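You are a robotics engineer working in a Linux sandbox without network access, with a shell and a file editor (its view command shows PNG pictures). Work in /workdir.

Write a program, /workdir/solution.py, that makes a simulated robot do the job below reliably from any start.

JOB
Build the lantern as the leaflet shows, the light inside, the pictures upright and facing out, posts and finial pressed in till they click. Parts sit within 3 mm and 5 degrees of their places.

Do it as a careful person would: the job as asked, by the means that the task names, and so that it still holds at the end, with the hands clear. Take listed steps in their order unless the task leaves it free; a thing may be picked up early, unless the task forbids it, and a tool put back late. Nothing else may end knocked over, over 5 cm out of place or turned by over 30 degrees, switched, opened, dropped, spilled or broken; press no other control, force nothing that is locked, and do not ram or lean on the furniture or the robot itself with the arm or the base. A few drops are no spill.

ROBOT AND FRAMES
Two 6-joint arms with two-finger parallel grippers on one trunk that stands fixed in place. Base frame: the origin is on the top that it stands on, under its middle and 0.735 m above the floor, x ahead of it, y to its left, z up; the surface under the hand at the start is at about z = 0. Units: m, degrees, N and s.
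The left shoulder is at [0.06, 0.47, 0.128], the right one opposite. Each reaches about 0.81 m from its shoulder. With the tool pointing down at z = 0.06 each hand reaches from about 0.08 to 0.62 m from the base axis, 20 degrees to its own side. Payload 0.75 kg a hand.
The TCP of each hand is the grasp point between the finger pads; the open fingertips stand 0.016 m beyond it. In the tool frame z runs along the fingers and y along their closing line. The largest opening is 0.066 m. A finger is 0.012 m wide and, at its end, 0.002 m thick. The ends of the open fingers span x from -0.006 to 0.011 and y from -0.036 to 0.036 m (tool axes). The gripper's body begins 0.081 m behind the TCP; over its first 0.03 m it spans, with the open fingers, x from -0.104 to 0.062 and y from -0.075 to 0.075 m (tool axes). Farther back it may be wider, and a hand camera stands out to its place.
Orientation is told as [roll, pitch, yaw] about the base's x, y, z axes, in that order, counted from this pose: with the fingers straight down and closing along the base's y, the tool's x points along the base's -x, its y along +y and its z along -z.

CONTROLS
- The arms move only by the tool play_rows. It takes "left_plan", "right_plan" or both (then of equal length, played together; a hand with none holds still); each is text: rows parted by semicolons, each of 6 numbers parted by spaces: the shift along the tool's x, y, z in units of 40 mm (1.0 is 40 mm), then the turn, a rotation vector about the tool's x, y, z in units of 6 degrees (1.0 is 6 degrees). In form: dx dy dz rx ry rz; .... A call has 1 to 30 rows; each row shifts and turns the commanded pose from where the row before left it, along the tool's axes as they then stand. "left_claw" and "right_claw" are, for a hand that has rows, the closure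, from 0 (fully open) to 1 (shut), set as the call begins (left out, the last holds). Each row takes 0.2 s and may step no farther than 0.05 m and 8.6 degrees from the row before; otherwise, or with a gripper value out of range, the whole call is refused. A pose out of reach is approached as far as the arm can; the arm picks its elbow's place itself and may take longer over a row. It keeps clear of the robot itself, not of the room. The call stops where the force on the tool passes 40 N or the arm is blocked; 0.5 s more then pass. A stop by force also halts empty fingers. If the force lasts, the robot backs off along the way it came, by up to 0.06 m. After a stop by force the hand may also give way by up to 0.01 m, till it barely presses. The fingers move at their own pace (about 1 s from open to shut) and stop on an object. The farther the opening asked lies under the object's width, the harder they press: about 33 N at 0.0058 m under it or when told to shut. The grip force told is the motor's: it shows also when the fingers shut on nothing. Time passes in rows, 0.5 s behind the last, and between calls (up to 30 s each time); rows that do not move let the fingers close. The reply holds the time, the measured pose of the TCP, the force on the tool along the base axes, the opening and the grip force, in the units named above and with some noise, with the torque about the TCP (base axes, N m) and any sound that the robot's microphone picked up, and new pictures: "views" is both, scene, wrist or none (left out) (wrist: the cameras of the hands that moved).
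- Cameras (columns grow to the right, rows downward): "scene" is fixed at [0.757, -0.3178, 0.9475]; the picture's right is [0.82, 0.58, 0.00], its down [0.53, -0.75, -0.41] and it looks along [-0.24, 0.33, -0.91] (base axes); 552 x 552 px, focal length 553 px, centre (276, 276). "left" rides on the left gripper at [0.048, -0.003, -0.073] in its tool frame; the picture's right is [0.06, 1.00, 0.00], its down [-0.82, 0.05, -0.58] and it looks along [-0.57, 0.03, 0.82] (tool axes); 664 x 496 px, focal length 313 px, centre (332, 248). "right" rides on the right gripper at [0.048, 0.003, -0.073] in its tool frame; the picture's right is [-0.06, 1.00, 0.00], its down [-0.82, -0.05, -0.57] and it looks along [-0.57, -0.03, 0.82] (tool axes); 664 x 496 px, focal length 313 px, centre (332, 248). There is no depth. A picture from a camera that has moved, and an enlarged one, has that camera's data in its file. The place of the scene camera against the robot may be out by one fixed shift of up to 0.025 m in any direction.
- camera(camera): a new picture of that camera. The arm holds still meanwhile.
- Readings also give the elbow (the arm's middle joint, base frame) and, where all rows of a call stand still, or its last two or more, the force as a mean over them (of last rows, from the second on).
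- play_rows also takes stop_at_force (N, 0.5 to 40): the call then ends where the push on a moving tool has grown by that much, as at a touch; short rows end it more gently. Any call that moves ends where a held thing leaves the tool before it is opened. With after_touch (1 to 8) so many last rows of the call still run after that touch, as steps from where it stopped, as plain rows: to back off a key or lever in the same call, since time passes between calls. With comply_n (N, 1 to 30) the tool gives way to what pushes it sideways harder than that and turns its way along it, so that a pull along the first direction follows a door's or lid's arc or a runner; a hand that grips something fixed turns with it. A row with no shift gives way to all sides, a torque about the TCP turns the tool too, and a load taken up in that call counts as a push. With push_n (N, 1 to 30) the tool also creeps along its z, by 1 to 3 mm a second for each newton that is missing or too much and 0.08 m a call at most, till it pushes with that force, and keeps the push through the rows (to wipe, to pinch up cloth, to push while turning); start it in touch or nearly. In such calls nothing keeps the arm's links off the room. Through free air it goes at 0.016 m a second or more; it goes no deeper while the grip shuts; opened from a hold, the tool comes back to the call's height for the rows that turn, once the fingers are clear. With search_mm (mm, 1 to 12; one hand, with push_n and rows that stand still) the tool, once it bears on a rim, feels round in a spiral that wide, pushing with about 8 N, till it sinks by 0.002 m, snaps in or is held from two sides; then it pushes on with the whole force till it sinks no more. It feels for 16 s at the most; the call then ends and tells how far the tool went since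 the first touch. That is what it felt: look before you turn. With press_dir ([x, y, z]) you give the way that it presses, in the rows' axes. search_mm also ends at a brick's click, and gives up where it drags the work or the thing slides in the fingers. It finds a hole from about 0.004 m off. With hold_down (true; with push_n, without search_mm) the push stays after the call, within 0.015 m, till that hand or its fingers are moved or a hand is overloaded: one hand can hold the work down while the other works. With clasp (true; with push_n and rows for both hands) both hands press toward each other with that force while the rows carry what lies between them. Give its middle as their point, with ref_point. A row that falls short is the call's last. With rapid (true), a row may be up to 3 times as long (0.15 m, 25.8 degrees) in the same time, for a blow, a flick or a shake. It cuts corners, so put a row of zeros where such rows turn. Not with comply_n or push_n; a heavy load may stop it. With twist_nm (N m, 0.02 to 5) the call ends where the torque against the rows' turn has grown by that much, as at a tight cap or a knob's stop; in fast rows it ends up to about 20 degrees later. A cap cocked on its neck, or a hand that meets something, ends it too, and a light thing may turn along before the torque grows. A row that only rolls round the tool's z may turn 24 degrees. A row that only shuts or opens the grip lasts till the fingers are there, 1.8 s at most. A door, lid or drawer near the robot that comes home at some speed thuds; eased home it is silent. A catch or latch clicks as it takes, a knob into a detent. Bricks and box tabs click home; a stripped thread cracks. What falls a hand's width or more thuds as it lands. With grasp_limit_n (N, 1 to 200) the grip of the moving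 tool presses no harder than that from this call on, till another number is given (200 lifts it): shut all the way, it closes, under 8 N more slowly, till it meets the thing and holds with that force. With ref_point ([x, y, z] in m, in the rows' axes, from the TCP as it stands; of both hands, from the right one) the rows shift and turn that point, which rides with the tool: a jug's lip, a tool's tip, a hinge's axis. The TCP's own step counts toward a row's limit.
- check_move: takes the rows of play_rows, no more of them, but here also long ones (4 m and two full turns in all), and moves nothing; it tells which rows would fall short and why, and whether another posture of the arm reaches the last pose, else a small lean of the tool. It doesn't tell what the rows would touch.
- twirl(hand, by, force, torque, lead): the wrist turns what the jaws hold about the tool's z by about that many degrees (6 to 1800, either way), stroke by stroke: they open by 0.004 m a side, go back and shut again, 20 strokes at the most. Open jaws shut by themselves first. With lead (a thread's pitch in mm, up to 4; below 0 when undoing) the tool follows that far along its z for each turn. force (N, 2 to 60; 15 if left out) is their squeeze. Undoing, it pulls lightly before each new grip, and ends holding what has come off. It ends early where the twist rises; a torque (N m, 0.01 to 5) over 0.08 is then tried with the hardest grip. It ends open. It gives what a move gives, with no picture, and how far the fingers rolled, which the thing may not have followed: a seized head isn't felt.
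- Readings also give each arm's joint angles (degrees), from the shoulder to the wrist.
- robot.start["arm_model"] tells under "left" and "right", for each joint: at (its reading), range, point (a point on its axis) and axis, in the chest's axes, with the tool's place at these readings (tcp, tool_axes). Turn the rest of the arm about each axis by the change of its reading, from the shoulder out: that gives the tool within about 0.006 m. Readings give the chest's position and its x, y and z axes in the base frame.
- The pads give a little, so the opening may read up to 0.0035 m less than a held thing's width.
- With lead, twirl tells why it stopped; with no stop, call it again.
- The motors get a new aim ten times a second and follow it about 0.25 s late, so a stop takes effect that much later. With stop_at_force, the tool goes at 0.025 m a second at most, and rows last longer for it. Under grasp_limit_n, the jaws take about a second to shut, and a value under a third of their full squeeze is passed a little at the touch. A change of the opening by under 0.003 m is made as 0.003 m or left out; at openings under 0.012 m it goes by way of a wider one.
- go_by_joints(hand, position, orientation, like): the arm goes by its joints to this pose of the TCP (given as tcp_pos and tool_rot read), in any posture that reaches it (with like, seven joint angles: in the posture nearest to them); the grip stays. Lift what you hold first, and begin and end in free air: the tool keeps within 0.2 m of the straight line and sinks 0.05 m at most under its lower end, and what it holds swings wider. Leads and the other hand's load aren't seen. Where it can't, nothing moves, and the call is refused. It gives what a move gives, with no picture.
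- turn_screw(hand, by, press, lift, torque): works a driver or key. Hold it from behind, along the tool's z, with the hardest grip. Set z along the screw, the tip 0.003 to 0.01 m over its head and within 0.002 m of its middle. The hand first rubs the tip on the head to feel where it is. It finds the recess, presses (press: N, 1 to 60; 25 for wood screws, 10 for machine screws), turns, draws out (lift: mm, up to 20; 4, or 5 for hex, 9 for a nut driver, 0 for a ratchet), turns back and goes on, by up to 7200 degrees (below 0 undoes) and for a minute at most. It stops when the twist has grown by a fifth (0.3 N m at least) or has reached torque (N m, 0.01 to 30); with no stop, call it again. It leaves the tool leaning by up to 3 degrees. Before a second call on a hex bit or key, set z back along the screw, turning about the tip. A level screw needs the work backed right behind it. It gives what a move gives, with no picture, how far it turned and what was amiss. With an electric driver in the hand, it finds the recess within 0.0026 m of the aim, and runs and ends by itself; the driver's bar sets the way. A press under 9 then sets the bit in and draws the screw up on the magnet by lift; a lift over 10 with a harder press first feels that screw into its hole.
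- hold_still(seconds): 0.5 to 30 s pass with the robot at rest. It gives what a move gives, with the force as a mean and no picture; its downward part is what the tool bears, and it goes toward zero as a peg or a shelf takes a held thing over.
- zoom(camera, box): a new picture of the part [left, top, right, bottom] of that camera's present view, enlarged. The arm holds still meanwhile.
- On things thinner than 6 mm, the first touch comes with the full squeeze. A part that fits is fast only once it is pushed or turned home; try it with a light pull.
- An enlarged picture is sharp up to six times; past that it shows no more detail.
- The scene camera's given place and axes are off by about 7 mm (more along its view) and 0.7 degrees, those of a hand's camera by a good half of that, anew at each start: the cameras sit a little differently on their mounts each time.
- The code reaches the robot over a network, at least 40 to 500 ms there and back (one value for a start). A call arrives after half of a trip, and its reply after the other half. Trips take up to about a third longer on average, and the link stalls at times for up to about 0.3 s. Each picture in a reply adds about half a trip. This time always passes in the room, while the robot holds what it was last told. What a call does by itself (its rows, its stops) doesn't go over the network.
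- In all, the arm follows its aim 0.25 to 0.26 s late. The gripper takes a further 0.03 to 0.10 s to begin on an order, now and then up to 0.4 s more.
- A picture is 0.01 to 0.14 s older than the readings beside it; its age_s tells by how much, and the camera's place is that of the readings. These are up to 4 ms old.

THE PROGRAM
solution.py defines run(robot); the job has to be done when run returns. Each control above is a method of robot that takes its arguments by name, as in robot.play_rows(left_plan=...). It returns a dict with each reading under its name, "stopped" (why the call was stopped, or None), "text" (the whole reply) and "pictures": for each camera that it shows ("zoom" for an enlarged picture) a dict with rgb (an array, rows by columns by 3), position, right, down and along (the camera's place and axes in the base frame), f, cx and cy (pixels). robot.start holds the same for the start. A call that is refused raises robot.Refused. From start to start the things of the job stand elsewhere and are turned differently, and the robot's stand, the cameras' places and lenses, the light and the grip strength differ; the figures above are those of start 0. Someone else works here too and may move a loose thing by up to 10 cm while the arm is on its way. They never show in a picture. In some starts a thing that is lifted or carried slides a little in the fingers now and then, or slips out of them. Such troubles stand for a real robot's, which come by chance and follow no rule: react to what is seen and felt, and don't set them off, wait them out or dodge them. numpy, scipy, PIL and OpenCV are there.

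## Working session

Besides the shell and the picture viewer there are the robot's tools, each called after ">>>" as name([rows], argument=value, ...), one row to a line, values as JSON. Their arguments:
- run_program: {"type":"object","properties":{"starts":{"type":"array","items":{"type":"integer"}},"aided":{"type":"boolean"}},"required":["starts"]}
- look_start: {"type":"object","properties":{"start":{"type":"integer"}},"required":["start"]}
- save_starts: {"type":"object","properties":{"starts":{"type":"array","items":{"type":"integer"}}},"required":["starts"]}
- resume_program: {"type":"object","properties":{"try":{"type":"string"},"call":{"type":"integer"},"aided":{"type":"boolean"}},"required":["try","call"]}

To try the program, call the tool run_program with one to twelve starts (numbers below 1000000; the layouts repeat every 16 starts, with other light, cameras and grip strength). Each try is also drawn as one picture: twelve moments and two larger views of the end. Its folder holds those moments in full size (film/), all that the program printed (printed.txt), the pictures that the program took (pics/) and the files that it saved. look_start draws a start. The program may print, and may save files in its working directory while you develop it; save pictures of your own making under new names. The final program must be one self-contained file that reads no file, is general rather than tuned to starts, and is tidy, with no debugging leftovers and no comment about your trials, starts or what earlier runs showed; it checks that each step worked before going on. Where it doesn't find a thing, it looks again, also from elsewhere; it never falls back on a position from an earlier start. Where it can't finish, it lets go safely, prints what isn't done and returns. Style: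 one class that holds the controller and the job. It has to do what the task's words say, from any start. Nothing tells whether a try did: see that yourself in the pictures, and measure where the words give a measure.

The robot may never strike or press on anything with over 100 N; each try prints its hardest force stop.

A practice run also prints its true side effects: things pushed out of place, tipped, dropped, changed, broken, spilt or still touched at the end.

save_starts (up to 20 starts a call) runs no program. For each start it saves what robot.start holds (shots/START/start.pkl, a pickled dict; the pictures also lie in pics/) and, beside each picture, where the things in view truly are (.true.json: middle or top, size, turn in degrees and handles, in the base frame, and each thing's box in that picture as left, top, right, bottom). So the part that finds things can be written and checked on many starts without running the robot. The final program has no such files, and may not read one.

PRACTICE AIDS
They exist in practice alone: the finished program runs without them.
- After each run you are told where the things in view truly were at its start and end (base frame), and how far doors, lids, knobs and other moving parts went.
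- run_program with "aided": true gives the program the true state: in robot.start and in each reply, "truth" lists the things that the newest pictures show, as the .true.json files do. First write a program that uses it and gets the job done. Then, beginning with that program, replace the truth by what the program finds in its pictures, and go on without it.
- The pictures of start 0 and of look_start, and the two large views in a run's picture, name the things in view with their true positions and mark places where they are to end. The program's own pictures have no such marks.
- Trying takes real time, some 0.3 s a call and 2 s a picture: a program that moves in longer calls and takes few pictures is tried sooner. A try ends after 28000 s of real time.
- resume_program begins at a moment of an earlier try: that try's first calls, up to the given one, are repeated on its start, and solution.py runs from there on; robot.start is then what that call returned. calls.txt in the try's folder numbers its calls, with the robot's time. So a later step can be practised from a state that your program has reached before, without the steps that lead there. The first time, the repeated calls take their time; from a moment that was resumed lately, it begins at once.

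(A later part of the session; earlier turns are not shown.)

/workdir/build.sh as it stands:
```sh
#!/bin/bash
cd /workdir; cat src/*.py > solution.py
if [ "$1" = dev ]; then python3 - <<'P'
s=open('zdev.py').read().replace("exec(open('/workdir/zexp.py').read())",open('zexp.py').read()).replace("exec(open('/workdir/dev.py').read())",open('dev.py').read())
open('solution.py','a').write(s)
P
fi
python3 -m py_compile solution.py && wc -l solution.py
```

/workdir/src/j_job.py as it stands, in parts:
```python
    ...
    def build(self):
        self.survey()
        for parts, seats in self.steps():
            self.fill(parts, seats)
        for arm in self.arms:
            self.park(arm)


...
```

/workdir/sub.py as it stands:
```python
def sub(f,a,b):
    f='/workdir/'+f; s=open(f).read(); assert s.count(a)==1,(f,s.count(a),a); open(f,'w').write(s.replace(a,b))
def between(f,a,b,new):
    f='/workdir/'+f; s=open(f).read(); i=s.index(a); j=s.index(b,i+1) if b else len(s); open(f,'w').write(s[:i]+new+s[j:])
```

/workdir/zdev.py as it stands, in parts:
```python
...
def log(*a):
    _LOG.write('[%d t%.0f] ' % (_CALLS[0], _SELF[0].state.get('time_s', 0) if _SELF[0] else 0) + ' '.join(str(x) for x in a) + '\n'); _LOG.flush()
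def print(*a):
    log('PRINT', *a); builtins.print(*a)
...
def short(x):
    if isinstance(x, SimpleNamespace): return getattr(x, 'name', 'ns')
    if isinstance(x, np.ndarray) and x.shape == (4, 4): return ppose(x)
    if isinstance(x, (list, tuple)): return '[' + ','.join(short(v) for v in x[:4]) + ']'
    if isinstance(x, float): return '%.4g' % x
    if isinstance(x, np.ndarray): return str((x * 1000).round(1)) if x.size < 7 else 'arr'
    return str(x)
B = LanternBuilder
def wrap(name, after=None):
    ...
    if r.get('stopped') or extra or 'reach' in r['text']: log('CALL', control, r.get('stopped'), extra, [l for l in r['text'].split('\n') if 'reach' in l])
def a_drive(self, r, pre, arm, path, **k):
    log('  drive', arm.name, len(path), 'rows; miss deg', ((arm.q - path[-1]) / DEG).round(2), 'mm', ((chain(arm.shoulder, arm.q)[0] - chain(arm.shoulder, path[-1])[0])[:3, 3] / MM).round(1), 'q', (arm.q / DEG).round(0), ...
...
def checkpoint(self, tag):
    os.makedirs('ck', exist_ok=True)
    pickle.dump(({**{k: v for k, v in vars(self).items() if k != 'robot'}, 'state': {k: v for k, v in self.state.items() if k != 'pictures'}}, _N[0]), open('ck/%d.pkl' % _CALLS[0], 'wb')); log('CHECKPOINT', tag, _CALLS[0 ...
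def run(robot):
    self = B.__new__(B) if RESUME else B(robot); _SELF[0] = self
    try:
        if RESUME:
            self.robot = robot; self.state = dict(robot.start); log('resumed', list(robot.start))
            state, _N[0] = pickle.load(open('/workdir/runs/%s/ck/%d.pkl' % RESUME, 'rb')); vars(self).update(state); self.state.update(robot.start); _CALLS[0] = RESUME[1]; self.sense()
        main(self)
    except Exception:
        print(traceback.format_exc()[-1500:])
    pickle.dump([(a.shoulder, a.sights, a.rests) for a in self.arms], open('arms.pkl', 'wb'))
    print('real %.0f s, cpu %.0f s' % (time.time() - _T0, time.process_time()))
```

```bash
cd /workdir && cat src/h_hand.py src/j_job.py; cat dev.py; cat off.py t8.py
```

```text
    # ------------------------------------------------------------ choosing how to hold a part

    def visit_cost(self, space, tool, rise):
        """The cost of a tool pose with its ways in and out: back along the fingers, and straight up."""
        total = self.cost(space, tool)
        for near, weight in ((shifted(tool, Z * rise), 0.7), (tool @ pose(-Z * BACK / 2), 0.2), (tool @ pose(-Z * BACK), 0.2)):
            if total < np.inf:
                total += weight * self.cost(space, near)
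        return total

    def space_round(self, arm, part, at, opening):
        """The room for an open hand round a part at some pose, the other arm aside."""
        space = self.space(arm, without=[part], gap=min(part.width + opening, WIDEST), held=False, others=[])
        space.boxes = [np.concatenate(pair) for pair in zip(space.boxes, boxes_of([node("", at, boxes=part.boxes)]))]
        return space

    def holds(self, part, at, opening, grips=None, rise=LIFT):
        """The ways to hold a part at a pose, best first; `grips` are (arm, cost so far, tool pose on the part)."""
        spaces = {arm.name: self.space_round(arm, part, at, opening) for arm in self.arms}
        alike = [at @ pose(rot=about_z(2 * np.pi * k / part.turns)) for k in range(part.turns)]
        found = []
        for arm, so_far, grip in [(arm, *grip) for arm in self.arms for grip in GRIPS[part.name]] if grips is None else grips:
            cost, turned = min(((self.visit_cost(spaces[arm.name], p @ grip, rise), p) for p in alike), key=lambda pair: pair[0])
            if cost < np.inf:
                found.append(SimpleNamespace(cost=cost + so_far, arm=arm, grip=grip, at=turned, then=None))
        return sorted(found, key=lambda hold: hold.cost)

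    def endings(self, part, seat, grips=None):
        """The ways to hold a part that bring it into a seat of the base."""
        short = SLIDE if part.name == "panel" else 0
        return self.holds(part, shifted(world(self.base) @ seat, Z * short), RELEASE, grips, part.entry + HOVER - short)

    def beginnings(self, part, onward=None):
        """The ways to hold a part where it is now, or those of them that are among the onward ones."""
        holder = self.holder(part)
        if holder:
            return [SimpleNamespace(cost=0, arm=holder, grip=inverse(part.at), at=world(part), then=None)]
        return self.holds(part, world(part), OPENING, onward and [(h.arm, h.cost, h.grip) for h in onward])

    def holder(self, part):
        return next((arm for arm in self.arms if arm.held is part), None)

    def stages(self, part):
        """Poses on free patches of the board, in which the part could be laid down to be gripped anew."""
        boxes, (tilt, height, _) = self.space(self.arms[0], without=[part, self.board]).boxes, part.rests[0]
        spots = apply(self.board.at, [(x, y, height * MM) for x in np.arange(-0.11, 0.12, 0.03) for y in np.arange(-0.26, 0.27, 0.03)])
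        room = gaps(np.c_[spots, np.zeros(len(spots))], boxes, table=False)
        rating = np.minimum(room - part.radius, 0.035) * 10 - np.min([np.linalg.norm(spots - arm.shoulder, axis=1) for arm in self.arms], axis=0)
        chosen = []
        for spot in spots[np.argsort(-rating)][room[np.argsort(-rating)] > part.radius + 0.012]:
            if all(np.linalg.norm(spot - other) > 0.08 for other in chosen):
                chosen.append(spot)
        return [pose(spot, about_z(yaw * DEG) @ about_y(tilt * DEG)) @ pose(-part.middle)
                for spot in chosen[:8] for yaw in range(0, 360 if tilt else 1, 30)]

    def by_stage(self, part, firsts, endings):
        """Holds that lay the part down where a better one can be had; `then` is that pose."""
        ways = []
        for stage in self.stages(part) if firsts and endings else []:
            laid = self.holds(part, stage, RELEASE, [(h.arm, h.cost, h.grip) for h in firsts[:6]])
            onward = self.holds(part, stage, OPENING, [(h.arm, h.cost, h.grip) for h in endings[:10]]) if laid else []
            if onward:
                first = next(h for h in firsts if h.grip is laid[0].grip and h.arm is laid[0].arm)
                ways.append(SimpleNamespace(**{**vars(first), "cost": laid[0].cost + onward[0].cost + DETOUR, "then": laid[0].at}))
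        return ways

    def by_hand(self, part, firsts, onward):
        """Holds from which the other hand can take the part over in an onward hold; `then` is that hold."""
        balls, ways = hand_balls(part.width + OPENING), []
        taken = [(hold, placed(hold.grip, balls)) for hold in onward]
        for first in firsts:
            giver, best = placed(first.grip, balls), None
            for hold, taker in taken:
                if best and best[0] <= hold.cost:
                    break
                if hold.arm is not first.arm and first.grip[:3, 2] @ hold.grip[:3, 2] < 0.6:
                    apart = gap_between(giver, taker)
                    cost = hold.cost + 2 * np.clip(1 - (apart - 0.014) / 0.012, 0, 1) ** 2
                    if apart > 0.014 and not (best and best[0] <= cost):
                        best = cost, hold
            if best:
                ways.append(SimpleNamespace(**{**vars(first), "cost": first.cost + best[0] + DETOUR, "then": best[1]}))
        return sorted(ways, key=lambda hold: hold.cost)

    def plan(self, part, seat):
        """The first hold of the best way to bring a part into a seat, or None."""
        endings, holder = self.endings(part, seat), self.holder(part)
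        if holder:
            ways = self.endings(part, seat, [(holder, 0, inverse(part.at))])
        else:
            ways = self.beginnings(part, endings) if endings else []
        if not ways or ways[0].cost > (PLAIN + 2 * DETOUR if holder else PLAIN):
            firsts = self.beginnings(part)
            if part.name == "panel":
                anyhow = [SimpleNamespace(cost=dislike, arm=arm, grip=grip) for arm in self.arms for dislike, grip in GRIPS["panel"][::3]]
                ways += self.by_hand(part, firsts, endings) + self.by_hand(part, firsts, self.by_hand(part, anyhow, endings))
            else:
                ways += self.by_stage(part, firsts, endings)
        return min(ways, key=lambda hold: hold.cost, default=None)

    def meeting(self, giver, taker, grip):
        """A pose in the air at which one hand can take a part, in this grip, from the other."""
        part, tries = giver.held, []
        grips = (giver, inverse(part.at)), (taker, grip)
        places = self.dice.uniform((0.36, -0.1, 0.18), (0.52, 0.1, 0.32), (6000, 3))
        for place, rot in zip(places, Rotation.random(len(places), random_state=0).as_matrix()):
            at = pose(place, rot) @ pose(-part.middle)
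            qs = [joints_for(arm.shoulder, at @ on_part) for arm, on_part in grips]
            if all(in_range(q, 6 * DEG) for q in qs):
                rising = sum((1 + (at @ on_part)[2, 2]) ** 2 for _, on_part in grips)
                tries.append((sum(strain(q) + 0.5 * span(arm.q, q) for q, (arm, _) in zip(qs, grips)) + rising, at))
        for _, at in sorted(tries, key=lambda t: t[0])[:200]:
            poses = [(arm, at @ on_part @ pose(-Z * back)) for arm, on_part in grips for back in (0, BACK)]
            links = [self.filled(arm, tool)[-10:] for arm, tool in poses[::2]]
            if gap_between(*links) > 0.03 and all(self.cost(self.space(arm, others=[]), tool, 0.03, 0.04) < 3 for arm, tool in poses):
                return at
        raise RuntimeError("the hands cannot meet")

    # ------------------------------------------------------------ taking and letting go

    def hang(self, part, parent):
        part.at, part.parent = inverse(world(parent)) @ world(part), parent

    def sees(self, part, views, mm, deg):
        """Measures a part that may be off by about this much, and tells whether it is there."""
        expected, part.cov = part.at, doubt(part, mm, deg)
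        share, length = support(self.measure(views, [part]), [part])
        if share < 0.55 or length < 10:
            part.at = expected
            return False
        return True

    def close_ups(self, part, cameras, point=None):
        """Views of a part: whole ones from a hand that is at it, enlarged ones from farther off."""
        focus, views = apply(world(part), part.middle if point is None else point), []
        for camera in cameras:
            near = np.linalg.norm(world(camera)[:3, 3] - focus) < 0.16
            views.append(self.snap(camera) if near else self.snap(camera, focus, part.radius + 0.04))
        return views

    def all_cameras(self):
        return [arm.camera for arm in self.arms] + [self.scene]

    def reach_for(self, arm, part, grip):
        """Brings the open fingers round a part, by sight."""
        tool, giver = world(part) @ grip, self.holder(part)
        if not giver:
            self.make_way(arm, [tool, tool @ pose(-Z * BACK), shifted(tool, Z * LIFT)])
        self.travel(arm, tool @ pose(-Z * BACK), **self.opening(arm, part.width + OPENING))
        for back, cameras, mm, deg in ((0.014, self.all_cameras() if giver else [arm.camera, self.scene], 2, 3), (0, [arm.camera], 0.7, 1)):
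            seen = self.sees(part, self.close_ups(part, cameras), mm, deg)
            if not seen or (not giver and np.linalg.norm((world(part) @ grip - tool)[:3, 3]) > 0.008):
                part.lost = not seen
                raise RuntimeError(f"the {part.name} is not where it was")
            self.glide(arm, world(part) @ grip @ pose(-Z * back))
        for _ in range(2):
            if np.linalg.norm((world(part) @ grip - arm.tool.at)[:3, 3]) > 1.3 * MM:
                self.glide(arm, world(part) @ grip)

    def close_on(self, arm, part, grip):
        """Shuts the fingers, and hangs the part on the hand if they have stopped at its width."""
        self.rest(arm)
        self.claw(arm, 0)
        if not self.gripped(arm, part):
            self.claw(arm, part.width + OPENING)
            raise RuntimeError(f"the fingers missed the {part.name}")
        self.hang(part, arm.tool)
        part.at = shifted(part.at, -Y * apply(part.at @ grip, PINCH)[1])
        arm.held = part

    @staticmethod
    def gripped(arm, part):
        return part.width - 5 * MM < arm.gap < part.width + 3 * MM

    def check_hold(self, arm, cameras, point=None):
        """Measures how a part lies in the hand; it may have slid, or slipped out."""
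        part = arm.held
        views = self.close_ups(part, cameras, point)
        if not self.gripped(arm, part) or not any(self.sees(part, views, (mm, 0.4, mm), (1, 2 * mm, mm)) for mm in (1, 5)):
            self.hang(part, self.board)
            arm.held, part.lost = None, True
            raise RuntimeError(f"the {part.name} has left the hand")

    def take(self, arm, part, grip):
        self.reach_for(arm, part, grip)
        self.close_on(arm, part, grip)
        self.glide(arm, shifted(arm.tool.at, Z * LIFT), step=0.008)
        self.check_hold(arm, [arm.camera, self.scene])

    def let_go(self, arm, parent=None):
        part, arm.held = arm.held, None
        if parent:
            self.hang(part, parent)
        self.rest(arm)
        self.claw(arm, part.width + RELEASE)
        self.glide(arm, arm.tool.at @ pose(-Z * BACK))

    def hand_over(self, giver, taker, grip):
        part = giver.held
        tool = self.meeting(giver, taker, grip) @ inverse(part.at)
        self.make_way(giver, [tool])
        self.travel(giver, tool)
        self.rest(giver)
        self.check_hold(giver, [giver.camera, self.scene])
        self.reach_for(taker, part, grip)
        self.close_on(taker, part, grip)
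        self.let_go(giver)
        self.check_hold(taker, self.all_cameras())

    def lay_down(self, arm, at):
        part = arm.held
        tool = at @ inverse(part.at)
        self.make_way(arm, [tool, tool @ pose(-Z * BACK), shifted(tool, Z * LIFT)])
        self.travel(arm, shifted(tool, Z * LIFT))
        for height, step in ((0.01, 0.012), (0, 0.004)):
            self.check_hold(arm, [arm.camera, self.scene])
            self.glide(arm, shifted(at, Z * height) @ inverse(part.at), step, free=height > 0)
        self.let_go(arm, self.board)

    def fetch(self, part, seat):
        """Gets the part into a hand that can bring it to the seat; returns that hand and the seat as turned for it."""
        for _ in range(6):
            hold, holder = self.plan(part, seat), self.holder(part)
            if hold is None:
                raise RuntimeError(f"no grip brings the {part.name} to its place")
            if not holder:
                self.take(hold.arm, part, inverse(world(part)) @ hold.at @ hold.grip)
            elif hold.then is None:
                return holder, pose(seat[:3, 3], world(self.base)[:3, :3].T @ hold.at[:3, :3])
            elif part.name == "panel":
                self.hand_over(holder, hold.then.arm, hold.then.grip)
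            else:
                self.lay_down(holder, hold.then)
        raise RuntimeError(f"the {part.name} does not lie well in the hand")

    # ------------------------------------------------------------ setting a part in its seat

    def tool_for(self, arm, at):
        """The tool pose that has the held part at a pose on the base."""
        return world(self.base) @ at @ inverse(arm.held.at)

    def off_seat(self, part, seat):
        """How far a part is from a pose on the base: shift and turn, in that pose's axes."""
        return step_between(np.eye(4), inverse(world(self.base) @ seat) @ world(part))

    def carry(self, arm, seat):
        """Carries the held part over its seat, with the other hand watching."""
        part = arm.held
        over, entering = (self.tool_for(arm, shifted(seat, Z * height)) for height in (part.entry + HOVER, part.entry))
        focus = apply(world(self.base), seat[:3, 3] + Z * part.entry)
        self.watch(self.other(arm), focus, [over, entering, entering @ pose(-Z * BACK)])
        self.travel(arm, over)
        self.check_hold(arm, self.all_cameras(), np.zeros(3))

    def enter(self, arm, poses):
        """Rehearses the descent to the first of these poses on the base, then makes it and goes on through the rest."""
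        part = arm.held
        for rehearsal in range(5):
            self.land(arm, self.tool_for(arm, poses[0]))
            self.check_hold(arm, self.all_cameras(), np.zeros(3))
            off = self.off_seat(part, poses[0])
            log('   MISS', p6(off))
            if np.linalg.norm(off * (1, 1, 0.3, 0.02, 0.02, 0.02)) < (0.5 + 0.4 * rehearsal) * MM:
                break
        self.base.cov = self.base.cov + spread((2, 2, 0), (0, 0, 2))
        self.land(arm, self.tool_for(arm, poses[0]), [self.tool_for(arm, at) for at in poses[1:]])

    def set_in(self, arm, seat):
        """Lowers the held part into its seat, and presses a post or the finial till it clicks."""
        part, clicks = arm.held, self.clicks
        self.enter(arm, [shifted(seat, Z * height) for height in np.arange(part.entry + 0.004, -0.002, -0.002)])
        self.press(arm, [2])
        self.check_hold(arm, self.all_cameras(), np.zeros(3))
        off = self.off_seat(part, seat)
        log('   IN', p6(off))
        if off[2] > part.entry / 2 or np.linalg.norm(off[:2]) > 3 * MM:
            self.glide(arm, shifted(arm.tool.at, Z * HOVER))
            raise RuntimeError(f"the {part.name} caught on the rim")
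        if part.name in CLICKING:
            if self.clicks == clicks:
                self.press(arm, range(12, 37, 4))
            part.clicked = self.clicks > clicks
        self.let_go(arm, self.base)

    def slide_in(self, arm, seat):
        """Sets one corner of a panel into a groove, leans on that post till the other is in, and lets it down."""
        part = arm.held
        side = np.sign(apply(inverse(part.at), -Z * HAND)[1])
        corner, poses = Y * side * PANEL_SIZE[1] / 2 * MM, []
        for depth, inward, slant in PANEL_ENTRY:
            at = pose(corner + Z * (part.entry - depth * MM) - Y * side * inward * MM, turn(-X * side * slant * DEG))
            poses.append(seat @ at @ pose(-corner))
        self.enter(arm, poses)
        self.check_hold(arm, self.all_cameras(), np.zeros(3))
        off = self.off_seat(part, seat)
        log('   IN', p6(off))
        if off[2] + abs(off[3]) * PANEL_SIZE[1] / 2 * MM > part.entry - 3 * MM or abs(off[0]) > 2 * MM:
            self.glide(arm, shifted(arm.tool.at, Z * (part.entry + HOVER - off[2])))
            raise RuntimeError("the panel caught on a post")
        for height in (0.055, SLIDE):
            self.glide(arm, self.tool_for(arm, shifted(seat, Z * height)), step=0.005, free=False)
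        self.let_go(arm, self.base)

    def install(self, part, seat):
        """Brings a part into a seat of the base, and checks that it sits there."""
        arm, seat = self.fetch(part, seat)
        self.carry(arm, seat)
        (self.slide_in if part.name == "panel" else self.set_in)(arm, seat)
        self.base.cov = self.base.cov + spread((2, 2, 0), (0, 0, 2))
        part.at = seat
        seen = self.sees(part, self.close_ups(part, self.all_cameras()), (0.7, 0.7, 2), 1.5)
        off = self.off_seat(part, seat)
        log('   SEATED', seen, p6(off))
        if not seen or np.linalg.norm(off[:3]) > 2.5 * MM or np.linalg.norm(off[3:5]) > 4 * DEG:
            raise RuntimeError(f"the {part.name} does not sit in its place")
        if part.name in CLICKING and not part.clicked:
            raise RuntimeError(f"the {part.name} has not clicked")
        part.at, part.seated = seat, True

    # ------------------------------------------------------------ the job

    def survey(self):
        for arm in self.arms:
            self.jump(arm, joints_for(arm.shoulder, shifted(arm.read, Z * 0.015)))
            self.drive(arm, arm.q + np.outer(eased(12), joints_for(arm.shoulder, self.parking(arm)) - arm.q))
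            self.rest(arm)
            self.calibrate_camera(arm)
        if not self.find_kit():
            raise RuntimeError("the kit is not to be seen")
        views = self.scene_views()
        self.roof, self.puck, self.finial = (thing(name, np.eye(4)) for name in ("roof", "puck", "finial"))
        for part in (self.roof, self.puck, self.finial):
            self.find(part, views)
        self.find_hands()

    def next_pair(self, parts, seats):
        """The seat that is hardest to fill, and the part that suits it best."""
        def cost(part, seat):
            hold = self.plan(part, seat)
            return 99 if hold is None else hold.cost
        costs = np.array([[cost(part, seat) for part in parts] for seat in seats])
        log('costs', costs.round(1).tolist())
        hardest = costs.min(axis=1).argmax()
        return parts[costs[hardest].argmin()], hardest

    def fill(self, parts, seats):
        """Installs parts of one kind, trying again after each setback."""
        parts, seats = list(parts), list(seats)
        while parts:
            part, number = self.next_pair(parts, seats) if len(parts) > 1 else (parts[0], 0)
            for _ in range(4):
                try:
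                    if part.lost:
                        for arm in self.arms:
                            self.park(arm)
                        self.find(part, self.scene_views())
                    self.install(part, seats[number])
                    break
                except RuntimeError as setback:
                    print(f"Setback: {setback}.")
            else:
                raise RuntimeError(f"the {part.name} could not be put in")
            parts, _ = [p for p in parts if p is not part], seats.pop(number)

    def steps(self):
        return [([self.puck], [pose(-Z * 10 * MM)]),
                (self.posts, [pose(np.r_[corner, 0] * MM) for corner in CORNERS]),
                (self.panels, [pose(rot=about_z(k * np.pi / 2)) @ pose(X * PITCH * MM) for k in range(4)]),
                ([self.roof], [pose(Z * POST_BODY * MM)]),
                ([self.finial], [pose(Z * (POST_BODY + ROOF_TOP) * MM)])]

    def build(self):
        self.survey()
        for parts, seats in self.steps():
            self.fill(parts, seats)
        for arm in self.arms:
            self.park(arm)


def run(robot):
    LanternBuilder(robot).build()
import numpy as np, cv2
def overlay(res, k=0, scale=1):
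    f=res.scans[k]; im=np.clip(f.view.rgb,0,255).astype(np.uint8)[...,::-1].copy()
    im=cv2.resize(im,None,fx=scale,fy=scale,interpolation=cv2.INTER_CUBIC)
    pts=np.empty_like(f.point)
    for n in np.unique(f.body): pts[f.body==n]=apply(world(f.bodies[n]),f.point[f.body==n])
    sp=project(f.view,pts)
    for s,h,t in zip(sp,f.hit,f.tone):
        cv2.circle(im,tuple((((s+.5)*scale-.5)*16).astype(int).tolist()),18,(255,255,0) if h else ((0,0,255) if t[0]!=t[1] else (255,0,255)),-1,cv2.LINE_AA,4)
    return im
def grid(ims,cols,out,sc=1):
    H=max(i.shape[0] for i in ims); W=max(i.shape[1] for i in ims); rows=(len(ims)+cols-1)//cols
    M=np.zeros((H*rows,W*cols,3),np.uint8)
    for k,i in enumerate(ims): M[k//cols*H:k//cols*H+i.shape[0],k%cols*W:k%cols*W+i.shape[1]]=i
    cv2.imwrite(out,cv2.resize(M,None,fx=sc,fy=sc,interpolation=cv2.INTER_AREA))
def campose(p): 
    R=np.c_[p['right'],p['down'],p['along']]; u,_,vt=np.linalg.svd(R); return pose(p['position'],u@vt)
np.set_printoptions(precision=2,suppress=True,linewidth=170)
import glob,pickle,json,time,sys
open('/tmp/all.py','w').write(''.join(open(f).read() for f in sorted(glob.glob('/workdir/src/*.py')))); exec(compile(open('/tmp/all.py').read(),'/tmp/all.py','exec'))
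exec(open('/workdir/dev.py').read())
def log(*a): pass
def p6(d): return '(%.1f %.1f %.1f | %.1f %.1f %.1f)' % (*(d[:3] / MM), *(d[3:] / DEG))
def ppose(T): return '[%.1f %.1f %.1f | z %.2f %.2f %.2f y %.2f %.2f %.2f]' % (*(T[:3, 3] / MM), *T[:3, 2], *T[:3, 1])
def fake(n):
    S=pickle.load(open('/workdir/shots/%d/start.pkl'%n,'rb')); self=LanternBuilder(SimpleNamespace(start=S))
    T={}
    for f in glob.glob('/workdir/shots/%d/pics/*.true.json'%n):
        for t in json.load(open(f))['things']: T[t['name']]=t
    T.setdefault('lantern base',dict(centre=[.47,-.02,0])); self.set_kit(); self.board.at=pose((*T['lantern base']['centre'][:2],BOARD_TOP)); self.things=self.kit+[self.leaflet]
    if 'leaflet' in T: self.leaflet.at=inverse(self.board.at)@pose((*T['leaflet']['centre'][:2],0),about_z((T['leaflet']['yaw']-90)*DEG))@pose(X*.0955,about_y(-27.5*DEG))
    self.roof,self.puck,self.finial=(thing(n,np.eye(4)) for n in('roof','puck','finial'))
    t=T['lantern roof']; self.roof.at=pose(t['centre'],about_z(t['yaw']*DEG))@pose(-Z*.019)
    t=T['light puck']; self.puck.at=pose(t['centre'],about_y(t['tilt']*DEG))@pose(-Z*.017)
    t=T.get('finial',dict(centre=[.5,.1,.02],yaw=0,tilt=90)); self.finial.at=pose(t['centre'],about_z((t['yaw']+90)*DEG)@about_y(t['tilt']*DEG))@pose(-Z*.009)
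    self.things+=[self.roof,self.puck,self.finial]
    for a in self.arms: put(self,a,self.parking(a))
    return self
def put(self,a,T):
    self.state[a.name+'_tcp_pos']=T[:3,3]; self.state[a.name+'_tool_rot']=Rotation.from_matrix(T[:3,:3]@DOWN).as_euler('xyz',degrees=True); self.sense()
exec(open('off.py').read())
def desc(h):
    if h is None: return 'NONE'
    if isinstance(h,np.ndarray): return 'stage%s'%(h[:2,3]*1000).round()
    g=h.grip; p=apply(g,PINCH)/MM
    s='%s%+d@%d,%d%s'%(h.arm.name[0],round(np.arctan2(-g[1,2],-g[2,2])/DEG) if abs(g[0,1])>.9 else round(np.arctan2(-g[0,2],-g[2,2])/DEG),round(p[1]),round(p[2]),'^' if g[2,0]>0 else 'v')
    return s+('>'+desc(h.then) if getattr(h,'then',None) is not None else '')
if __name__=='__main__':
  for n in map(int,sys.argv[1:]):
    self=fake(n); print(n,'y0',self.board.at[1,3])
    for parts,seats in self.steps():
        parts,seats=list(parts),list(seats)
        while parts:
            t=time.time(); part,k=self.next_pair(parts,seats) if len(parts)>1 else (parts[0],0)
            h=self.plan(part,seats[k]); print('  ',part.name,(part.at[:2,3]*1000).round(),'->',(seats[k][:2,3]*1000).round(),desc(h),h and round(h.cost,1),'%.0fs'%(time.time()-t))
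            part.parent,part.at=self.base,seats.pop(k); parts=[p for p in parts if p is not part]
```

```bash
cd /workdir && cat > zexp.py <<'E'
RESUME=None
for _n in 'travel watch find glide land press take reach_for let_go hand_over lay_down carry enter'.split(): wrap(_n)
_inst=B.install
def _install(self,part,seat):
    checkpoint(self,part.name); log('=========== INSTALL',part.name,short(seat)); return _inst(self,part,seat)
B.install=_install
def main(self): self.build()
E
./build.sh dev
```

```text
1803 solution.py
```

>>> run_program(starts=[0,3,5,6])

```text
start 0: the program ran to its end; ended at 44 s after 23 calls; force stops 0; side effects: none; picture: runs/022_start0/film.png
truly, at the start (base frame, m): light puck middle [0.58, -0.067, 0.028], turned 23.0 degrees; picture panel middle [0.557, 0.058, 0.051], turned 90.0 degrees; picture panel middle [0.557, 0.16, 0.051], turned 90.0 degrees; picture panel middle [0.472, 0.058, 0.051], turned 90.0 degrees; picture panel middle [0.472, 0.16, 0.051], turned 90.0 degrees; lantern roof middle [0.389, -0.36, 0.03], turned -33.0 degrees; corner post middle [0.555, -0.195, 0.061], turned 90.0 degrees; corner post middle [0.555, -0.265, 0.061], turned 90.0 degrees; corner post middle [0.477, -0.195, 0.061], turned 90.0 degrees; corner post middle [0.477, -0.265, 0.061], turned 90.0 degrees; finial middle [0.479, 0.244, 0.012], turned 75.0 degrees; leaflet middle [0.2, -0.1, 0.133], turned 90.0 degrees; lantern base middle [0.47, -0.07, 0.02], turned 90.0 degrees; lantern kit board middle [0.47, -0.07, 0.013], turned 90.0 degrees
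truly, at the end (base frame, m): light puck middle [0.58, -0.067, 0.028], turned 23.0 degrees; picture panel middle [0.557, 0.058, 0.051], turned 90.0 degrees; picture panel middle [0.557, 0.16, 0.051], turned 90.0 degrees; picture panel middle [0.472, 0.058, 0.051], turned 90.0 degrees; picture panel middle [0.472, 0.16, 0.051], turned 90.0 degrees; lantern roof middle [0.389, -0.36, 0.03], turned -33.0 degrees; corner post middle [0.555, -0.195, 0.061], turned 90.0 degrees; corner post middle [0.555, -0.265, 0.061], turned 90.0 degrees; corner post middle [0.477, -0.195, 0.061], turned 90.0 degrees; corner post middle [0.477, -0.265, 0.061], turned 90.0 degrees; finial middle [0.479, 0.244, 0.012], turned 75.0 degrees; lantern base middle [0.47, -0.07, 0.02], turned 90.0 degrees; lantern kit board middle [0.47, -0.07, 0.013], turned 90.0 degrees; leaflet middle [0.2, -0.1, 0.133], turned 90.0 degrees
1682, in fill
    self.install(part, seats[number])
    ~~~~~~~~~~~~^^^^^^^^^^^^^^^^^^^^^
  File "solution.py", line 1786, in _install
    checkpoint(self,part.name); log('=========== INSTALL',part.name,short(seat)); return _inst(self,part,seat)
                                                                                         ~~~~~^^^^^^^^^^^^^^^^
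  File "solution.py", line 1631, in install
    arm, seat = self.fetch(part, seat)
                ~~~~~~~~~~^^^^^^^^^^^^
  File "solution.py", line 1552, in fetch
    self.take(hold.arm, part, inverse(world(part)) @ hold.at @ hold.grip)
    ~~~~~~~~~^^^^^^^^^^^^^^^^^^^^^^^^^^^^^^^^^^^^^^^^^^^^^^^^^^^^^^^^^^^^
  File "solution.py", line 1752, in g
    r = f(self, *a, **k)
  File "solution.py", line 1510, in take
    self.reach_for(arm, part, grip)
    ~~~~~~~~~~~~~~^^^^^^^^^^^^^^^^^
  File "solution.py", line 1752, in g
    r = f(self, *a, **k)
  File "solution.py", line 1480, in reach_for
    self.glide(arm, world(part) @ grip @ pose(-Z * back))
    ~~~~~~~~~~^^^^^^^^^^^^^^^^^^^^^^^^^^^^^^^^^^^^^^^^^^^
  File "solution.py", line 1752, in g
    r = f(self, *a, **k)
  File "solution.py", line 1004, in glide
    self.drive(arm, self.line(arm, arm.tool.at, tool, step), free)
    ~~~~~~~~~~^^^^^^^^^^^^^^^^^^^^^^^^^^^^^^^^^^^^^^^^^^^^^^^^^^^^
  File "solution.py", line 1753, in g
    if after: after(self, r, pre, *a, **k)
              ~~~~~^^^^^^^^^^^^^^^^^^^^^^^
TypeError: a_drive() takes 5 positional arguments but 6 were given

real 47 s, cpu 7 s

start 3: the program ran to its end; ended at 47 s after 23 calls; force stops 0; side effects: none; picture: runs/022_start3/film.png
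truly, at the start (base frame, m): light puck middle [0.592, -0.068, 0.028], turned 162.0 degrees; picture panel middle [0.557, 0.058, 0.051], turned 90.0 degrees; picture panel middle [0.557, 0.16, 0.051], turned 90.0 degrees; picture panel middle [0.472, 0.058, 0.051], turned 90.0 degrees; picture panel middle [0.472, 0.16, 0.051], turned 90.0 degrees; lantern roof middle [0.498, -0.361, 0.03], turned -155.0 degrees; corner post middle [0.555, -0.195, 0.061], turned 90.0 degrees; corner post middle [0.555, -0.265, 0.061], turned 90.0 degrees; corner post middle [0.477, -0.195, 0.061], turned 90.0 degrees; corner post middle [0.477, -0.265, 0.061], turned 90.0 degrees; finial middle [0.393, 0.225, 0.02], turned 132.0 degrees; leaflet middle [0.174, -0.084, 0.133], turned 88.0 degrees; lantern base middle [0.47, -0.07, 0.02], turned 90.0 degrees; lantern kit board middle [0.47, -0.07, 0.013], turned 90.0 degrees
truly, at the end (base frame, m): light puck middle [0.592, -0.068, 0.028], turned 162.0 degrees; picture panel middle [0.557, 0.058, 0.051], turned 90.0 degrees; picture panel middle [0.557, 0.16, 0.051], turned 90.0 degrees; picture panel middle [0.472, 0.058, 0.051], turned 90.0 degrees; picture panel middle [0.472, 0.16, 0.051], turned 90.0 degrees; lantern roof middle [0.498, -0.361, 0.03], turned -155.0 degrees; corner post middle [0.555, -0.195, 0.061], turned 90.0 degrees; corner post middle [0.555, -0.265, 0.061], turned 90.0 degrees; corner post middle [0.477, -0.195, 0.061], turned 90.0 degrees; corner post middle [0.477, -0.265, 0.061], turned 90.0 degrees; finial middle [0.393, 0.225, 0.02], turned 132.0 degrees; lantern base middle [0.47, -0.07, 0.02], turned 90.0 degrees; lantern kit board middle [0.47, -0.07, 0.013], turned 90.0 degrees; leaflet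 middle [0.174, -0.084, 0.133], turned 88.0 degrees
1682, in fill
    self.install(part, seats[number])
    ~~~~~~~~~~~~^^^^^^^^^^^^^^^^^^^^^
  File "solution.py", line 1786, in _install
    checkpoint(self,part.name); log('=========== INSTALL',part.name,short(seat)); return _inst(self,part,seat)
                                                                                         ~~~~~^^^^^^^^^^^^^^^^
  File "solution.py", line 1631, in install
    arm, seat = self.fetch(part, seat)
                ~~~~~~~~~~^^^^^^^^^^^^
  File "solution.py", line 1552, in fetch
    self.take(hold.arm, part, inverse(world(part)) @ hold.at @ hold.grip)
    ~~~~~~~~~^^^^^^^^^^^^^^^^^^^^^^^^^^^^^^^^^^^^^^^^^^^^^^^^^^^^^^^^^^^^
  File "solution.py", line 1752, in g
    r = f(self, *a, **k)
  File "solution.py", line 1510, in take
    self.reach_for(arm, part, grip)
    ~~~~~~~~~~~~~~^^^^^^^^^^^^^^^^^
  File "solution.py", line 1752, in g
    r = f(self, *a, **k)
  File "solution.py", line 1480, in reach_for
    self.glide(arm, world(part) @ grip @ pose(-Z * back))
    ~~~~~~~~~~^^^^^^^^^^^^^^^^^^^^^^^^^^^^^^^^^^^^^^^^^^^
  File "solution.py", line 1752, in g
    r = f(self, *a, **k)
  File "solution.py", line 1004, in glide
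    self.drive(arm, self.line(arm, arm.tool.at, tool, step), free)
    ~~~~~~~~~~^^^^^^^^^^^^^^^^^^^^^^^^^^^^^^^^^^^^^^^^^^^^^^^^^^^^
  File "solution.py", line 1753, in g
    if after: after(self, r, pre, *a, **k)
              ~~~~~^^^^^^^^^^^^^^^^^^^^^^^
TypeError: a_drive() takes 5 positional arguments but 6 were given

real 50 s, cpu 7 s

start 5: the program ran to its end; ended at 40 s after 22 calls; force stops 0; side effects: none; picture: runs/022_start5/film.png
truly, at the start (base frame, m): light puck middle [0.333, -0.216, 0.028], turned -173.0 degrees; picture panel middle [0.557, 0.008, 0.051], turned 90.0 degrees; picture panel middle [0.557, 0.11, 0.051], turned 90.0 degrees; picture panel middle [0.472, 0.008, 0.051], turned 90.0 degrees; picture panel middle [0.472, 0.11, 0.051], turned 90.0 degrees; lantern roof middle [0.38, -0.315, 0.03], turned 90.0 degrees; corner post middle [0.555, -0.245, 0.061], turned 90.0 degrees; corner post middle [0.555, -0.315, 0.061], turned 90.0 degrees; corner post middle [0.477, -0.245, 0.061], turned 90.0 degrees; corner post middle [0.477, -0.315, 0.061], turned 90.0 degrees; finial middle [0.322, 0.038, 0.02], turned 127.0 degrees; leaflet middle [0.174, -0.099, 0.133], turned 89.0 degrees; lantern base middle [0.47, -0.12, 0.02], turned 90.0 degrees; lantern kit board middle [0.47, -0.12, 0.013], turned 90.0 degrees
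truly, at the end (base frame, m): light puck middle [0.333, -0.216, 0.028], turned -173.0 degrees; picture panel middle [0.557, 0.008, 0.051], turned 90.0 degrees; picture panel middle [0.557, 0.11, 0.051], turned 90.0 degrees; picture panel middle [0.472, 0.008, 0.051], turned 90.0 degrees; picture panel middle [0.472, 0.11, 0.051], turned 90.0 degrees; lantern roof middle [0.38, -0.315, 0.03], turned 90.0 degrees; corner post middle [0.555, -0.245, 0.061], turned 90.0 degrees; corner post middle [0.555, -0.315, 0.061], turned 90.0 degrees; corner post middle [0.477, -0.245, 0.061], turned 90.0 degrees; corner post middle [0.477, -0.315, 0.061], turned 90.0 degrees; lantern base middle [0.47, -0.12, 0.02], turned 90.0 degrees; lantern kit board middle [0.47, -0.12, 0.013], turned 90.0 degrees; leaflet middle [0.174, -0.099, 0.133], turned 89.0 degrees
1682, in fill
    self.install(part, seats[number])
    ~~~~~~~~~~~~^^^^^^^^^^^^^^^^^^^^^
  File "solution.py", line 1786, in _install
    checkpoint(self,part.name); log('=========== INSTALL',part.name,short(seat)); return _inst(self,part,seat)
                                                                                         ~~~~~^^^^^^^^^^^^^^^^
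  File "solution.py", line 1631, in install
    arm, seat = self.fetch(part, seat)
                ~~~~~~~~~~^^^^^^^^^^^^
  File "solution.py", line 1552, in fetch
    self.take(hold.arm, part, inverse(world(part)) @ hold.at @ hold.grip)
    ~~~~~~~~~^^^^^^^^^^^^^^^^^^^^^^^^^^^^^^^^^^^^^^^^^^^^^^^^^^^^^^^^^^^^
  File "solution.py", line 1752, in g
    r = f(self, *a, **k)
  File "solution.py", line 1510, in take
    self.reach_for(arm, part, grip)
    ~~~~~~~~~~~~~~^^^^^^^^^^^^^^^^^
  File "solution.py", line 1752, in g
    r = f(self, *a, **k)
  File "solution.py", line 1480, in reach_for
    self.glide(arm, world(part) @ grip @ pose(-Z * back))
    ~~~~~~~~~~^^^^^^^^^^^^^^^^^^^^^^^^^^^^^^^^^^^^^^^^^^^
  File "solution.py", line 1752, in g
    r = f(self, *a, **k)
  File "solution.py", line 1004, in glide
    self.drive(arm, self.line(arm, arm.tool.at, tool, step), free)
    ~~~~~~~~~~^^^^^^^^^^^^^^^^^^^^^^^^^^^^^^^^^^^^^^^^^^^^^^^^^^^^
  File "solution.py", line 1753, in g
    if after: after(self, r, pre, *a, **k)
              ~~~~~^^^^^^^^^^^^^^^^^^^^^^^
TypeError: a_drive() takes 5 positional arguments but 6 were given

real 50 s, cpu 11 s

start 6: the program ran to its end; ended at 41 s after 22 calls; force stops 0; side effects: none; picture: runs/022_start6/film.png
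truly, at the start (base frame, m): light puck middle [0.538, -0.259, 0.028], turned -43.0 degrees; picture panel middle [0.557, 0.158, 0.051], turned 90.0 degrees; picture panel middle [0.557, 0.26, 0.051], turned 90.0 degrees; picture panel middle [0.472, 0.158, 0.051], turned 90.0 degrees; picture panel middle [0.472, 0.26, 0.051], turned 90.0 degrees; lantern roof middle [0.373, -0.098, 0.03], turned -95.0 degrees; corner post middle [0.555, -0.095, 0.061], turned 90.0 degrees; corner post middle [0.555, -0.165, 0.061], turned 90.0 degrees; corner post middle [0.477, -0.095, 0.061], turned 90.0 degrees; corner post middle [0.477, -0.165, 0.061], turned 90.0 degrees; finial middle [0.601, 0.217, 0.02], turned 65.0 degrees; leaflet middle [0.177, 0.01, 0.133], turned 88.0 degrees; lantern base middle [0.47, 0.03, 0.02], turned 90.0 degrees; lantern kit board middle [0.47, 0.03, 0.013], turned 90.0 degrees
truly, at the end (base frame, m): light puck middle [0.538, -0.259, 0.028], turned -43.0 degrees; picture panel middle [0.557, 0.158, 0.051], turned 90.0 degrees; picture panel middle [0.557, 0.26, 0.051], turned 90.0 degrees; picture panel middle [0.472, 0.158, 0.051], turned 90.0 degrees; picture panel middle [0.472, 0.26, 0.051], turned 90.0 degrees; lantern roof middle [0.373, -0.098, 0.03], turned -95.0 degrees; corner post middle [0.555, -0.095, 0.061], turned 90.0 degrees; corner post middle [0.555, -0.165, 0.061], turned 90.0 degrees; corner post middle [0.477, -0.095, 0.061], turned 90.0 degrees; corner post middle [0.477, -0.165, 0.061], turned 90.0 degrees; finial middle [0.601, 0.217, 0.02], turned 65.0 degrees; lantern base middle [0.47, 0.03, 0.02], turned 90.0 degrees; lantern kit board middle [0.47, 0.03, 0.013], turned 90.0 degrees; leaflet middle [0.177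, 0.01, 0.133], turned 88.0 degrees
1682, in fill
    self.install(part, seats[number])
    ~~~~~~~~~~~~^^^^^^^^^^^^^^^^^^^^^
  File "solution.py", line 1786, in _install
    checkpoint(self,part.name); log('=========== INSTALL',part.name,short(seat)); return _inst(self,part,seat)
                                                                                         ~~~~~^^^^^^^^^^^^^^^^
  File "solution.py", line 1631, in install
    arm, seat = self.fetch(part, seat)
                ~~~~~~~~~~^^^^^^^^^^^^
  File "solution.py", line 1552, in fetch
    self.take(hold.arm, part, inverse(world(part)) @ hold.at @ hold.grip)
    ~~~~~~~~~^^^^^^^^^^^^^^^^^^^^^^^^^^^^^^^^^^^^^^^^^^^^^^^^^^^^^^^^^^^^
  File "solution.py", line 1752, in g
    r = f(self, *a, **k)
  File "solution.py", line 1510, in take
    self.reach_for(arm, part, grip)
    ~~~~~~~~~~~~~~^^^^^^^^^^^^^^^^^
  File "solution.py", line 1752, in g
    r = f(self, *a, **k)
  File "solution.py", line 1480, in reach_for
    self.glide(arm, world(part) @ grip @ pose(-Z * back))
    ~~~~~~~~~~^^^^^^^^^^^^^^^^^^^^^^^^^^^^^^^^^^^^^^^^^^^
  File "solution.py", line 1752, in g
    r = f(self, *a, **k)
  File "solution.py", line 1004, in glide
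    self.drive(arm, self.line(arm, arm.tool.at, tool, step), free)
    ~~~~~~~~~~^^^^^^^^^^^^^^^^^^^^^^^^^^^^^^^^^^^^^^^^^^^^^^^^^^^^
  File "solution.py", line 1753, in g
    if after: after(self, r, pre, *a, **k)
              ~~~~~^^^^^^^^^^^^^^^^^^^^^^^
TypeError: a_drive() takes 5 positional arguments but 6 were given

real 48 s, cpu 8 s
```

```bash
cd /workdir && python3 - <<'E'
from sub import *
sub('zdev.py','def a_drive(self, r, pre, arm, path, **k):','def a_drive(self, r, pre, arm, path, *a, **k):')
sub('zdev.py',"print(traceback.format_exc()[-1500:])","log(traceback.format_exc()); print(traceback.format_exc().strip().split('\\n')[-1])")
E
./build.sh dev
```

```text
1803 solution.py
```

>>> run_program(starts=[0,3,5,6])

```text
start 0: the program ran to its end; ended at 220 s after 125 calls; force stops 0; side effects: none; picture: runs/023_start0/film.png
truly, at the start (base frame, m): light puck middle [0.58, -0.067, 0.028], turned 23.0 degrees; picture panel middle [0.557, 0.058, 0.051], turned 90.0 degrees; picture panel middle [0.557, 0.16, 0.051], turned 90.0 degrees; picture panel middle [0.472, 0.058, 0.051], turned 90.0 degrees; picture panel middle [0.472, 0.16, 0.051], turned 90.0 degrees; lantern roof middle [0.389, -0.36, 0.03], turned -33.0 degrees; corner post middle [0.555, -0.195, 0.061], turned 90.0 degrees; corner post middle [0.555, -0.265, 0.061], turned 90.0 degrees; corner post middle [0.477, -0.195, 0.061], turned 90.0 degrees; corner post middle [0.477, -0.265, 0.061], turned 90.0 degrees; finial middle [0.479, 0.244, 0.012], turned 75.0 degrees; leaflet middle [0.2, -0.1, 0.133], turned 90.0 degrees; lantern base middle [0.47, -0.07, 0.02], turned 90.0 degrees; lantern kit board middle [0.47, -0.07, 0.013], turned 90.0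 degrees
truly, at the end (base frame, m): light puck middle [0.468, -0.071, 0.036], turned 69.0 degrees; picture panel middle [0.557, 0.058, 0.051], turned 90.0 degrees; picture panel middle [0.557, 0.16, 0.051], turned 90.0 degrees; picture panel middle [0.472, 0.058, 0.051], turned 90.0 degrees; picture panel middle [0.472, 0.16, 0.051], turned 90.0 degrees; lantern roof middle [0.389, -0.36, 0.03], turned -33.0 degrees; corner post middle [0.555, -0.205, 0.062], turned 90.0 degrees; corner post middle [0.555, -0.265, 0.061], turned 90.0 degrees; corner post middle [0.506, -0.034, 0.068], turned 90.0 degrees; corner post middle [0.477, -0.265, 0.061], turned 90.0 degrees; finial middle [0.515, 0.265, 0.009], turned -146.0 degrees; lantern base middle [0.468, -0.072, 0.02], turned 90.0 degrees; lantern kit board middle [0.47, -0.07, 0.013], turned 90.0 degrees; leaflet middle [0.2, -0.1, 0.133], turned 90.0 degrees
Setback: the fingers missed the post.
Setback: the post is not where it was.
Setback: the post is not where it was.
Setback: play_rows was refused: row 1 steps farther than a row can; nothing moved.
RuntimeError: the post could not be put in
real 300 s, cpu 30 s

start 3: the program ran to its end; ended at 337 s after 167 calls; force stops 0; side effects: lantern post0 is still touched; picture: runs/023_start3/film.png
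truly, at the start (base frame, m): light puck middle [0.592, -0.068, 0.028], turned 162.0 degrees; picture panel middle [0.557, 0.058, 0.051], turned 90.0 degrees; picture panel middle [0.557, 0.16, 0.051], turned 90.0 degrees; picture panel middle [0.472, 0.058, 0.051], turned 90.0 degrees; picture panel middle [0.472, 0.16, 0.051], turned 90.0 degrees; lantern roof middle [0.498, -0.361, 0.03], turned -155.0 degrees; corner post middle [0.555, -0.195, 0.061], turned 90.0 degrees; corner post middle [0.555, -0.265, 0.061], turned 90.0 degrees; corner post middle [0.477, -0.195, 0.061], turned 90.0 degrees; corner post middle [0.477, -0.265, 0.061], turned 90.0 degrees; finial middle [0.393, 0.225, 0.02], turned 132.0 degrees; leaflet middle [0.174, -0.084, 0.133], turned 88.0 degrees; lantern base middle [0.47, -0.07, 0.02], turned 90.0 degrees; lantern kit board middle [0.47, -0.07, 0.013], turned 90.0 degrees
truly, at the end (base frame, m): light puck middle [0.467, -0.072, 0.036], turned 135.0 degrees; picture panel middle [0.557, 0.058, 0.051], turned 90.0 degrees; picture panel middle [0.557, 0.16, 0.051], turned 90.0 degrees; picture panel middle [0.472, 0.058, 0.051], turned 90.0 degrees; picture panel middle [0.472, 0.16, 0.051], turned 90.0 degrees; lantern roof middle [0.498, -0.361, 0.03], turned -155.0 degrees; corner post middle [0.481, -0.078, 0.226], turned -90.0 degrees; corner post middle [0.555, -0.265, 0.061], turned 90.0 degrees; corner post middle [0.505, -0.034, 0.068], turned 0.0 degrees; corner post middle [0.477, -0.265, 0.061], turned 90.0 degrees; lantern base middle [0.467, -0.072, 0.02], turned 90.0 degrees; lantern kit board middle [0.47, -0.07, 0.013], turned 90.0 degrees; leaflet middle [0.174, -0.084, 0.133], turned 88.0 degrees
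Setback: play_rows was refused: row 1 steps farther than a row can; nothing moved.
Setback: play_rows was refused: row 1 steps farther than a row can; nothing moved.
Setback: play_rows was refused: row 1 steps farther than a row can; nothing moved.
Setback: play_rows was refused: row 1 steps farther than a row can; nothing moved.
RuntimeError: the post could not be put in
real 478 s, cpu 39 s

start 5: the program ran to its end; ended at 60 s after 26 calls; force stops 0; side effects: none; picture: runs/023_start5/film.png
truly, at the start (base frame, m): light puck middle [0.333, -0.216, 0.028], turned -173.0 degrees; picture panel middle [0.557, 0.008, 0.051], turned 90.0 degrees; picture panel middle [0.557, 0.11, 0.051], turned 90.0 degrees; picture panel middle [0.472, 0.008, 0.051], turned 90.0 degrees; picture panel middle [0.472, 0.11, 0.051], turned 90.0 degrees; lantern roof middle [0.38, -0.315, 0.03], turned 90.0 degrees; corner post middle [0.555, -0.245, 0.061], turned 90.0 degrees; corner post middle [0.555, -0.315, 0.061], turned 90.0 degrees; corner post middle [0.477, -0.245, 0.061], turned 90.0 degrees; corner post middle [0.477, -0.315, 0.061], turned 90.0 degrees; finial middle [0.322, 0.038, 0.02], turned 127.0 degrees; leaflet middle [0.174, -0.099, 0.133], turned 89.0 degrees; lantern base middle [0.47, -0.12, 0.02], turned 90.0 degrees; lantern kit board middle [0.47, -0.12, 0.013], turned 90.0 degrees
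truly, at the end (base frame, m): light puck middle [0.333, -0.216, 0.028], turned -173.0 degrees; picture panel middle [0.557, 0.008, 0.051], turned 90.0 degrees; picture panel middle [0.557, 0.11, 0.051], turned 90.0 degrees; picture panel middle [0.472, 0.008, 0.051], turned 90.0 degrees; picture panel middle [0.472, 0.11, 0.051], turned 90.0 degrees; lantern roof middle [0.38, -0.315, 0.03], turned 90.0 degrees; corner post middle [0.555, -0.245, 0.061], turned 90.0 degrees; corner post middle [0.555, -0.315, 0.061], turned 90.0 degrees; corner post middle [0.477, -0.245, 0.061], turned 90.0 degrees; corner post middle [0.477, -0.315, 0.061], turned 90.0 degrees; lantern base middle [0.47, -0.12, 0.02], turned 90.0 degrees; leaflet middle [0.174, -0.099, 0.133], turned 89.0 degrees; lantern kit board middle [0.47, -0.12, 0.013], turned 90.0 degrees
Setback: play_rows was refused: row 1 steps farther than a row can; nothing moved.
Setback: play_rows was refused: row 1 steps farther than a row can; nothing moved.
Setback: play_rows was refused: row 1 steps farther than a row can; nothing moved.
Setback: play_rows was refused: row 1 steps farther than a row can; nothing moved.
RuntimeError: the puck could not be put in
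real 83 s, cpu 29 s

start 6: the program ran to its end; ended at 391 s after 227 calls; force stops 0; side effects: none; picture: runs/023_start6/film.png
truly, at the start (base frame, m): light puck middle [0.538, -0.259, 0.028], turned -43.0 degrees; picture panel middle [0.557, 0.158, 0.051], turned 90.0 degrees; picture panel middle [0.557, 0.26, 0.051], turned 90.0 degrees; picture panel middle [0.472, 0.158, 0.051], turned 90.0 degrees; picture panel middle [0.472, 0.26, 0.051], turned 90.0 degrees; lantern roof middle [0.373, -0.098, 0.03], turned -95.0 degrees; corner post middle [0.555, -0.095, 0.061], turned 90.0 degrees; corner post middle [0.555, -0.165, 0.061], turned 90.0 degrees; corner post middle [0.477, -0.095, 0.061], turned 90.0 degrees; corner post middle [0.477, -0.165, 0.061], turned 90.0 degrees; finial middle [0.601, 0.217, 0.02], turned 65.0 degrees; leaflet middle [0.177, 0.01, 0.133], turned 88.0 degrees; lantern base middle [0.47, 0.03, 0.02], turned 90.0 degrees; lantern kit board middle [0.47, 0.03, 0.013], turned 90.0 degrees
truly, at the end (base frame, m): light puck middle [0.467, 0.027, 0.036], turned -47.0 degrees; picture panel middle [0.557, 0.158, 0.051], turned 90.0 degrees; picture panel middle [0.557, 0.26, 0.051], turned 90.0 degrees; picture panel middle [0.472, 0.158, 0.051], turned 90.0 degrees; picture panel middle [0.472, 0.26, 0.051], turned 90.0 degrees; lantern roof middle [0.373, -0.098, 0.03], turned -95.0 degrees; corner post middle [0.428, 0.064, 0.068], turned -179.0 degrees; corner post middle [0.563, -0.165, 0.062], turned 88.0 degrees; corner post middle [0.504, 0.066, 0.068], turned 92.0 degrees; corner post middle [0.506, -0.01, 0.068], turned 91.0 degrees; finial middle [0.601, 0.217, 0.02], turned 65.0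 degrees; lantern base middle [0.467, 0.027, 0.02], turned 92.0 degrees; lantern kit board middle [0.47, 0.03, 0.013], turned 90.0 degrees
Setback: the fingers missed the post.
Setback: the fingers missed the post.
Setback: the post is not where it was.
AttributeError: 'types.SimpleNamespace' object has no attribute 'tone'
real 554 s, cpu 47 s
```

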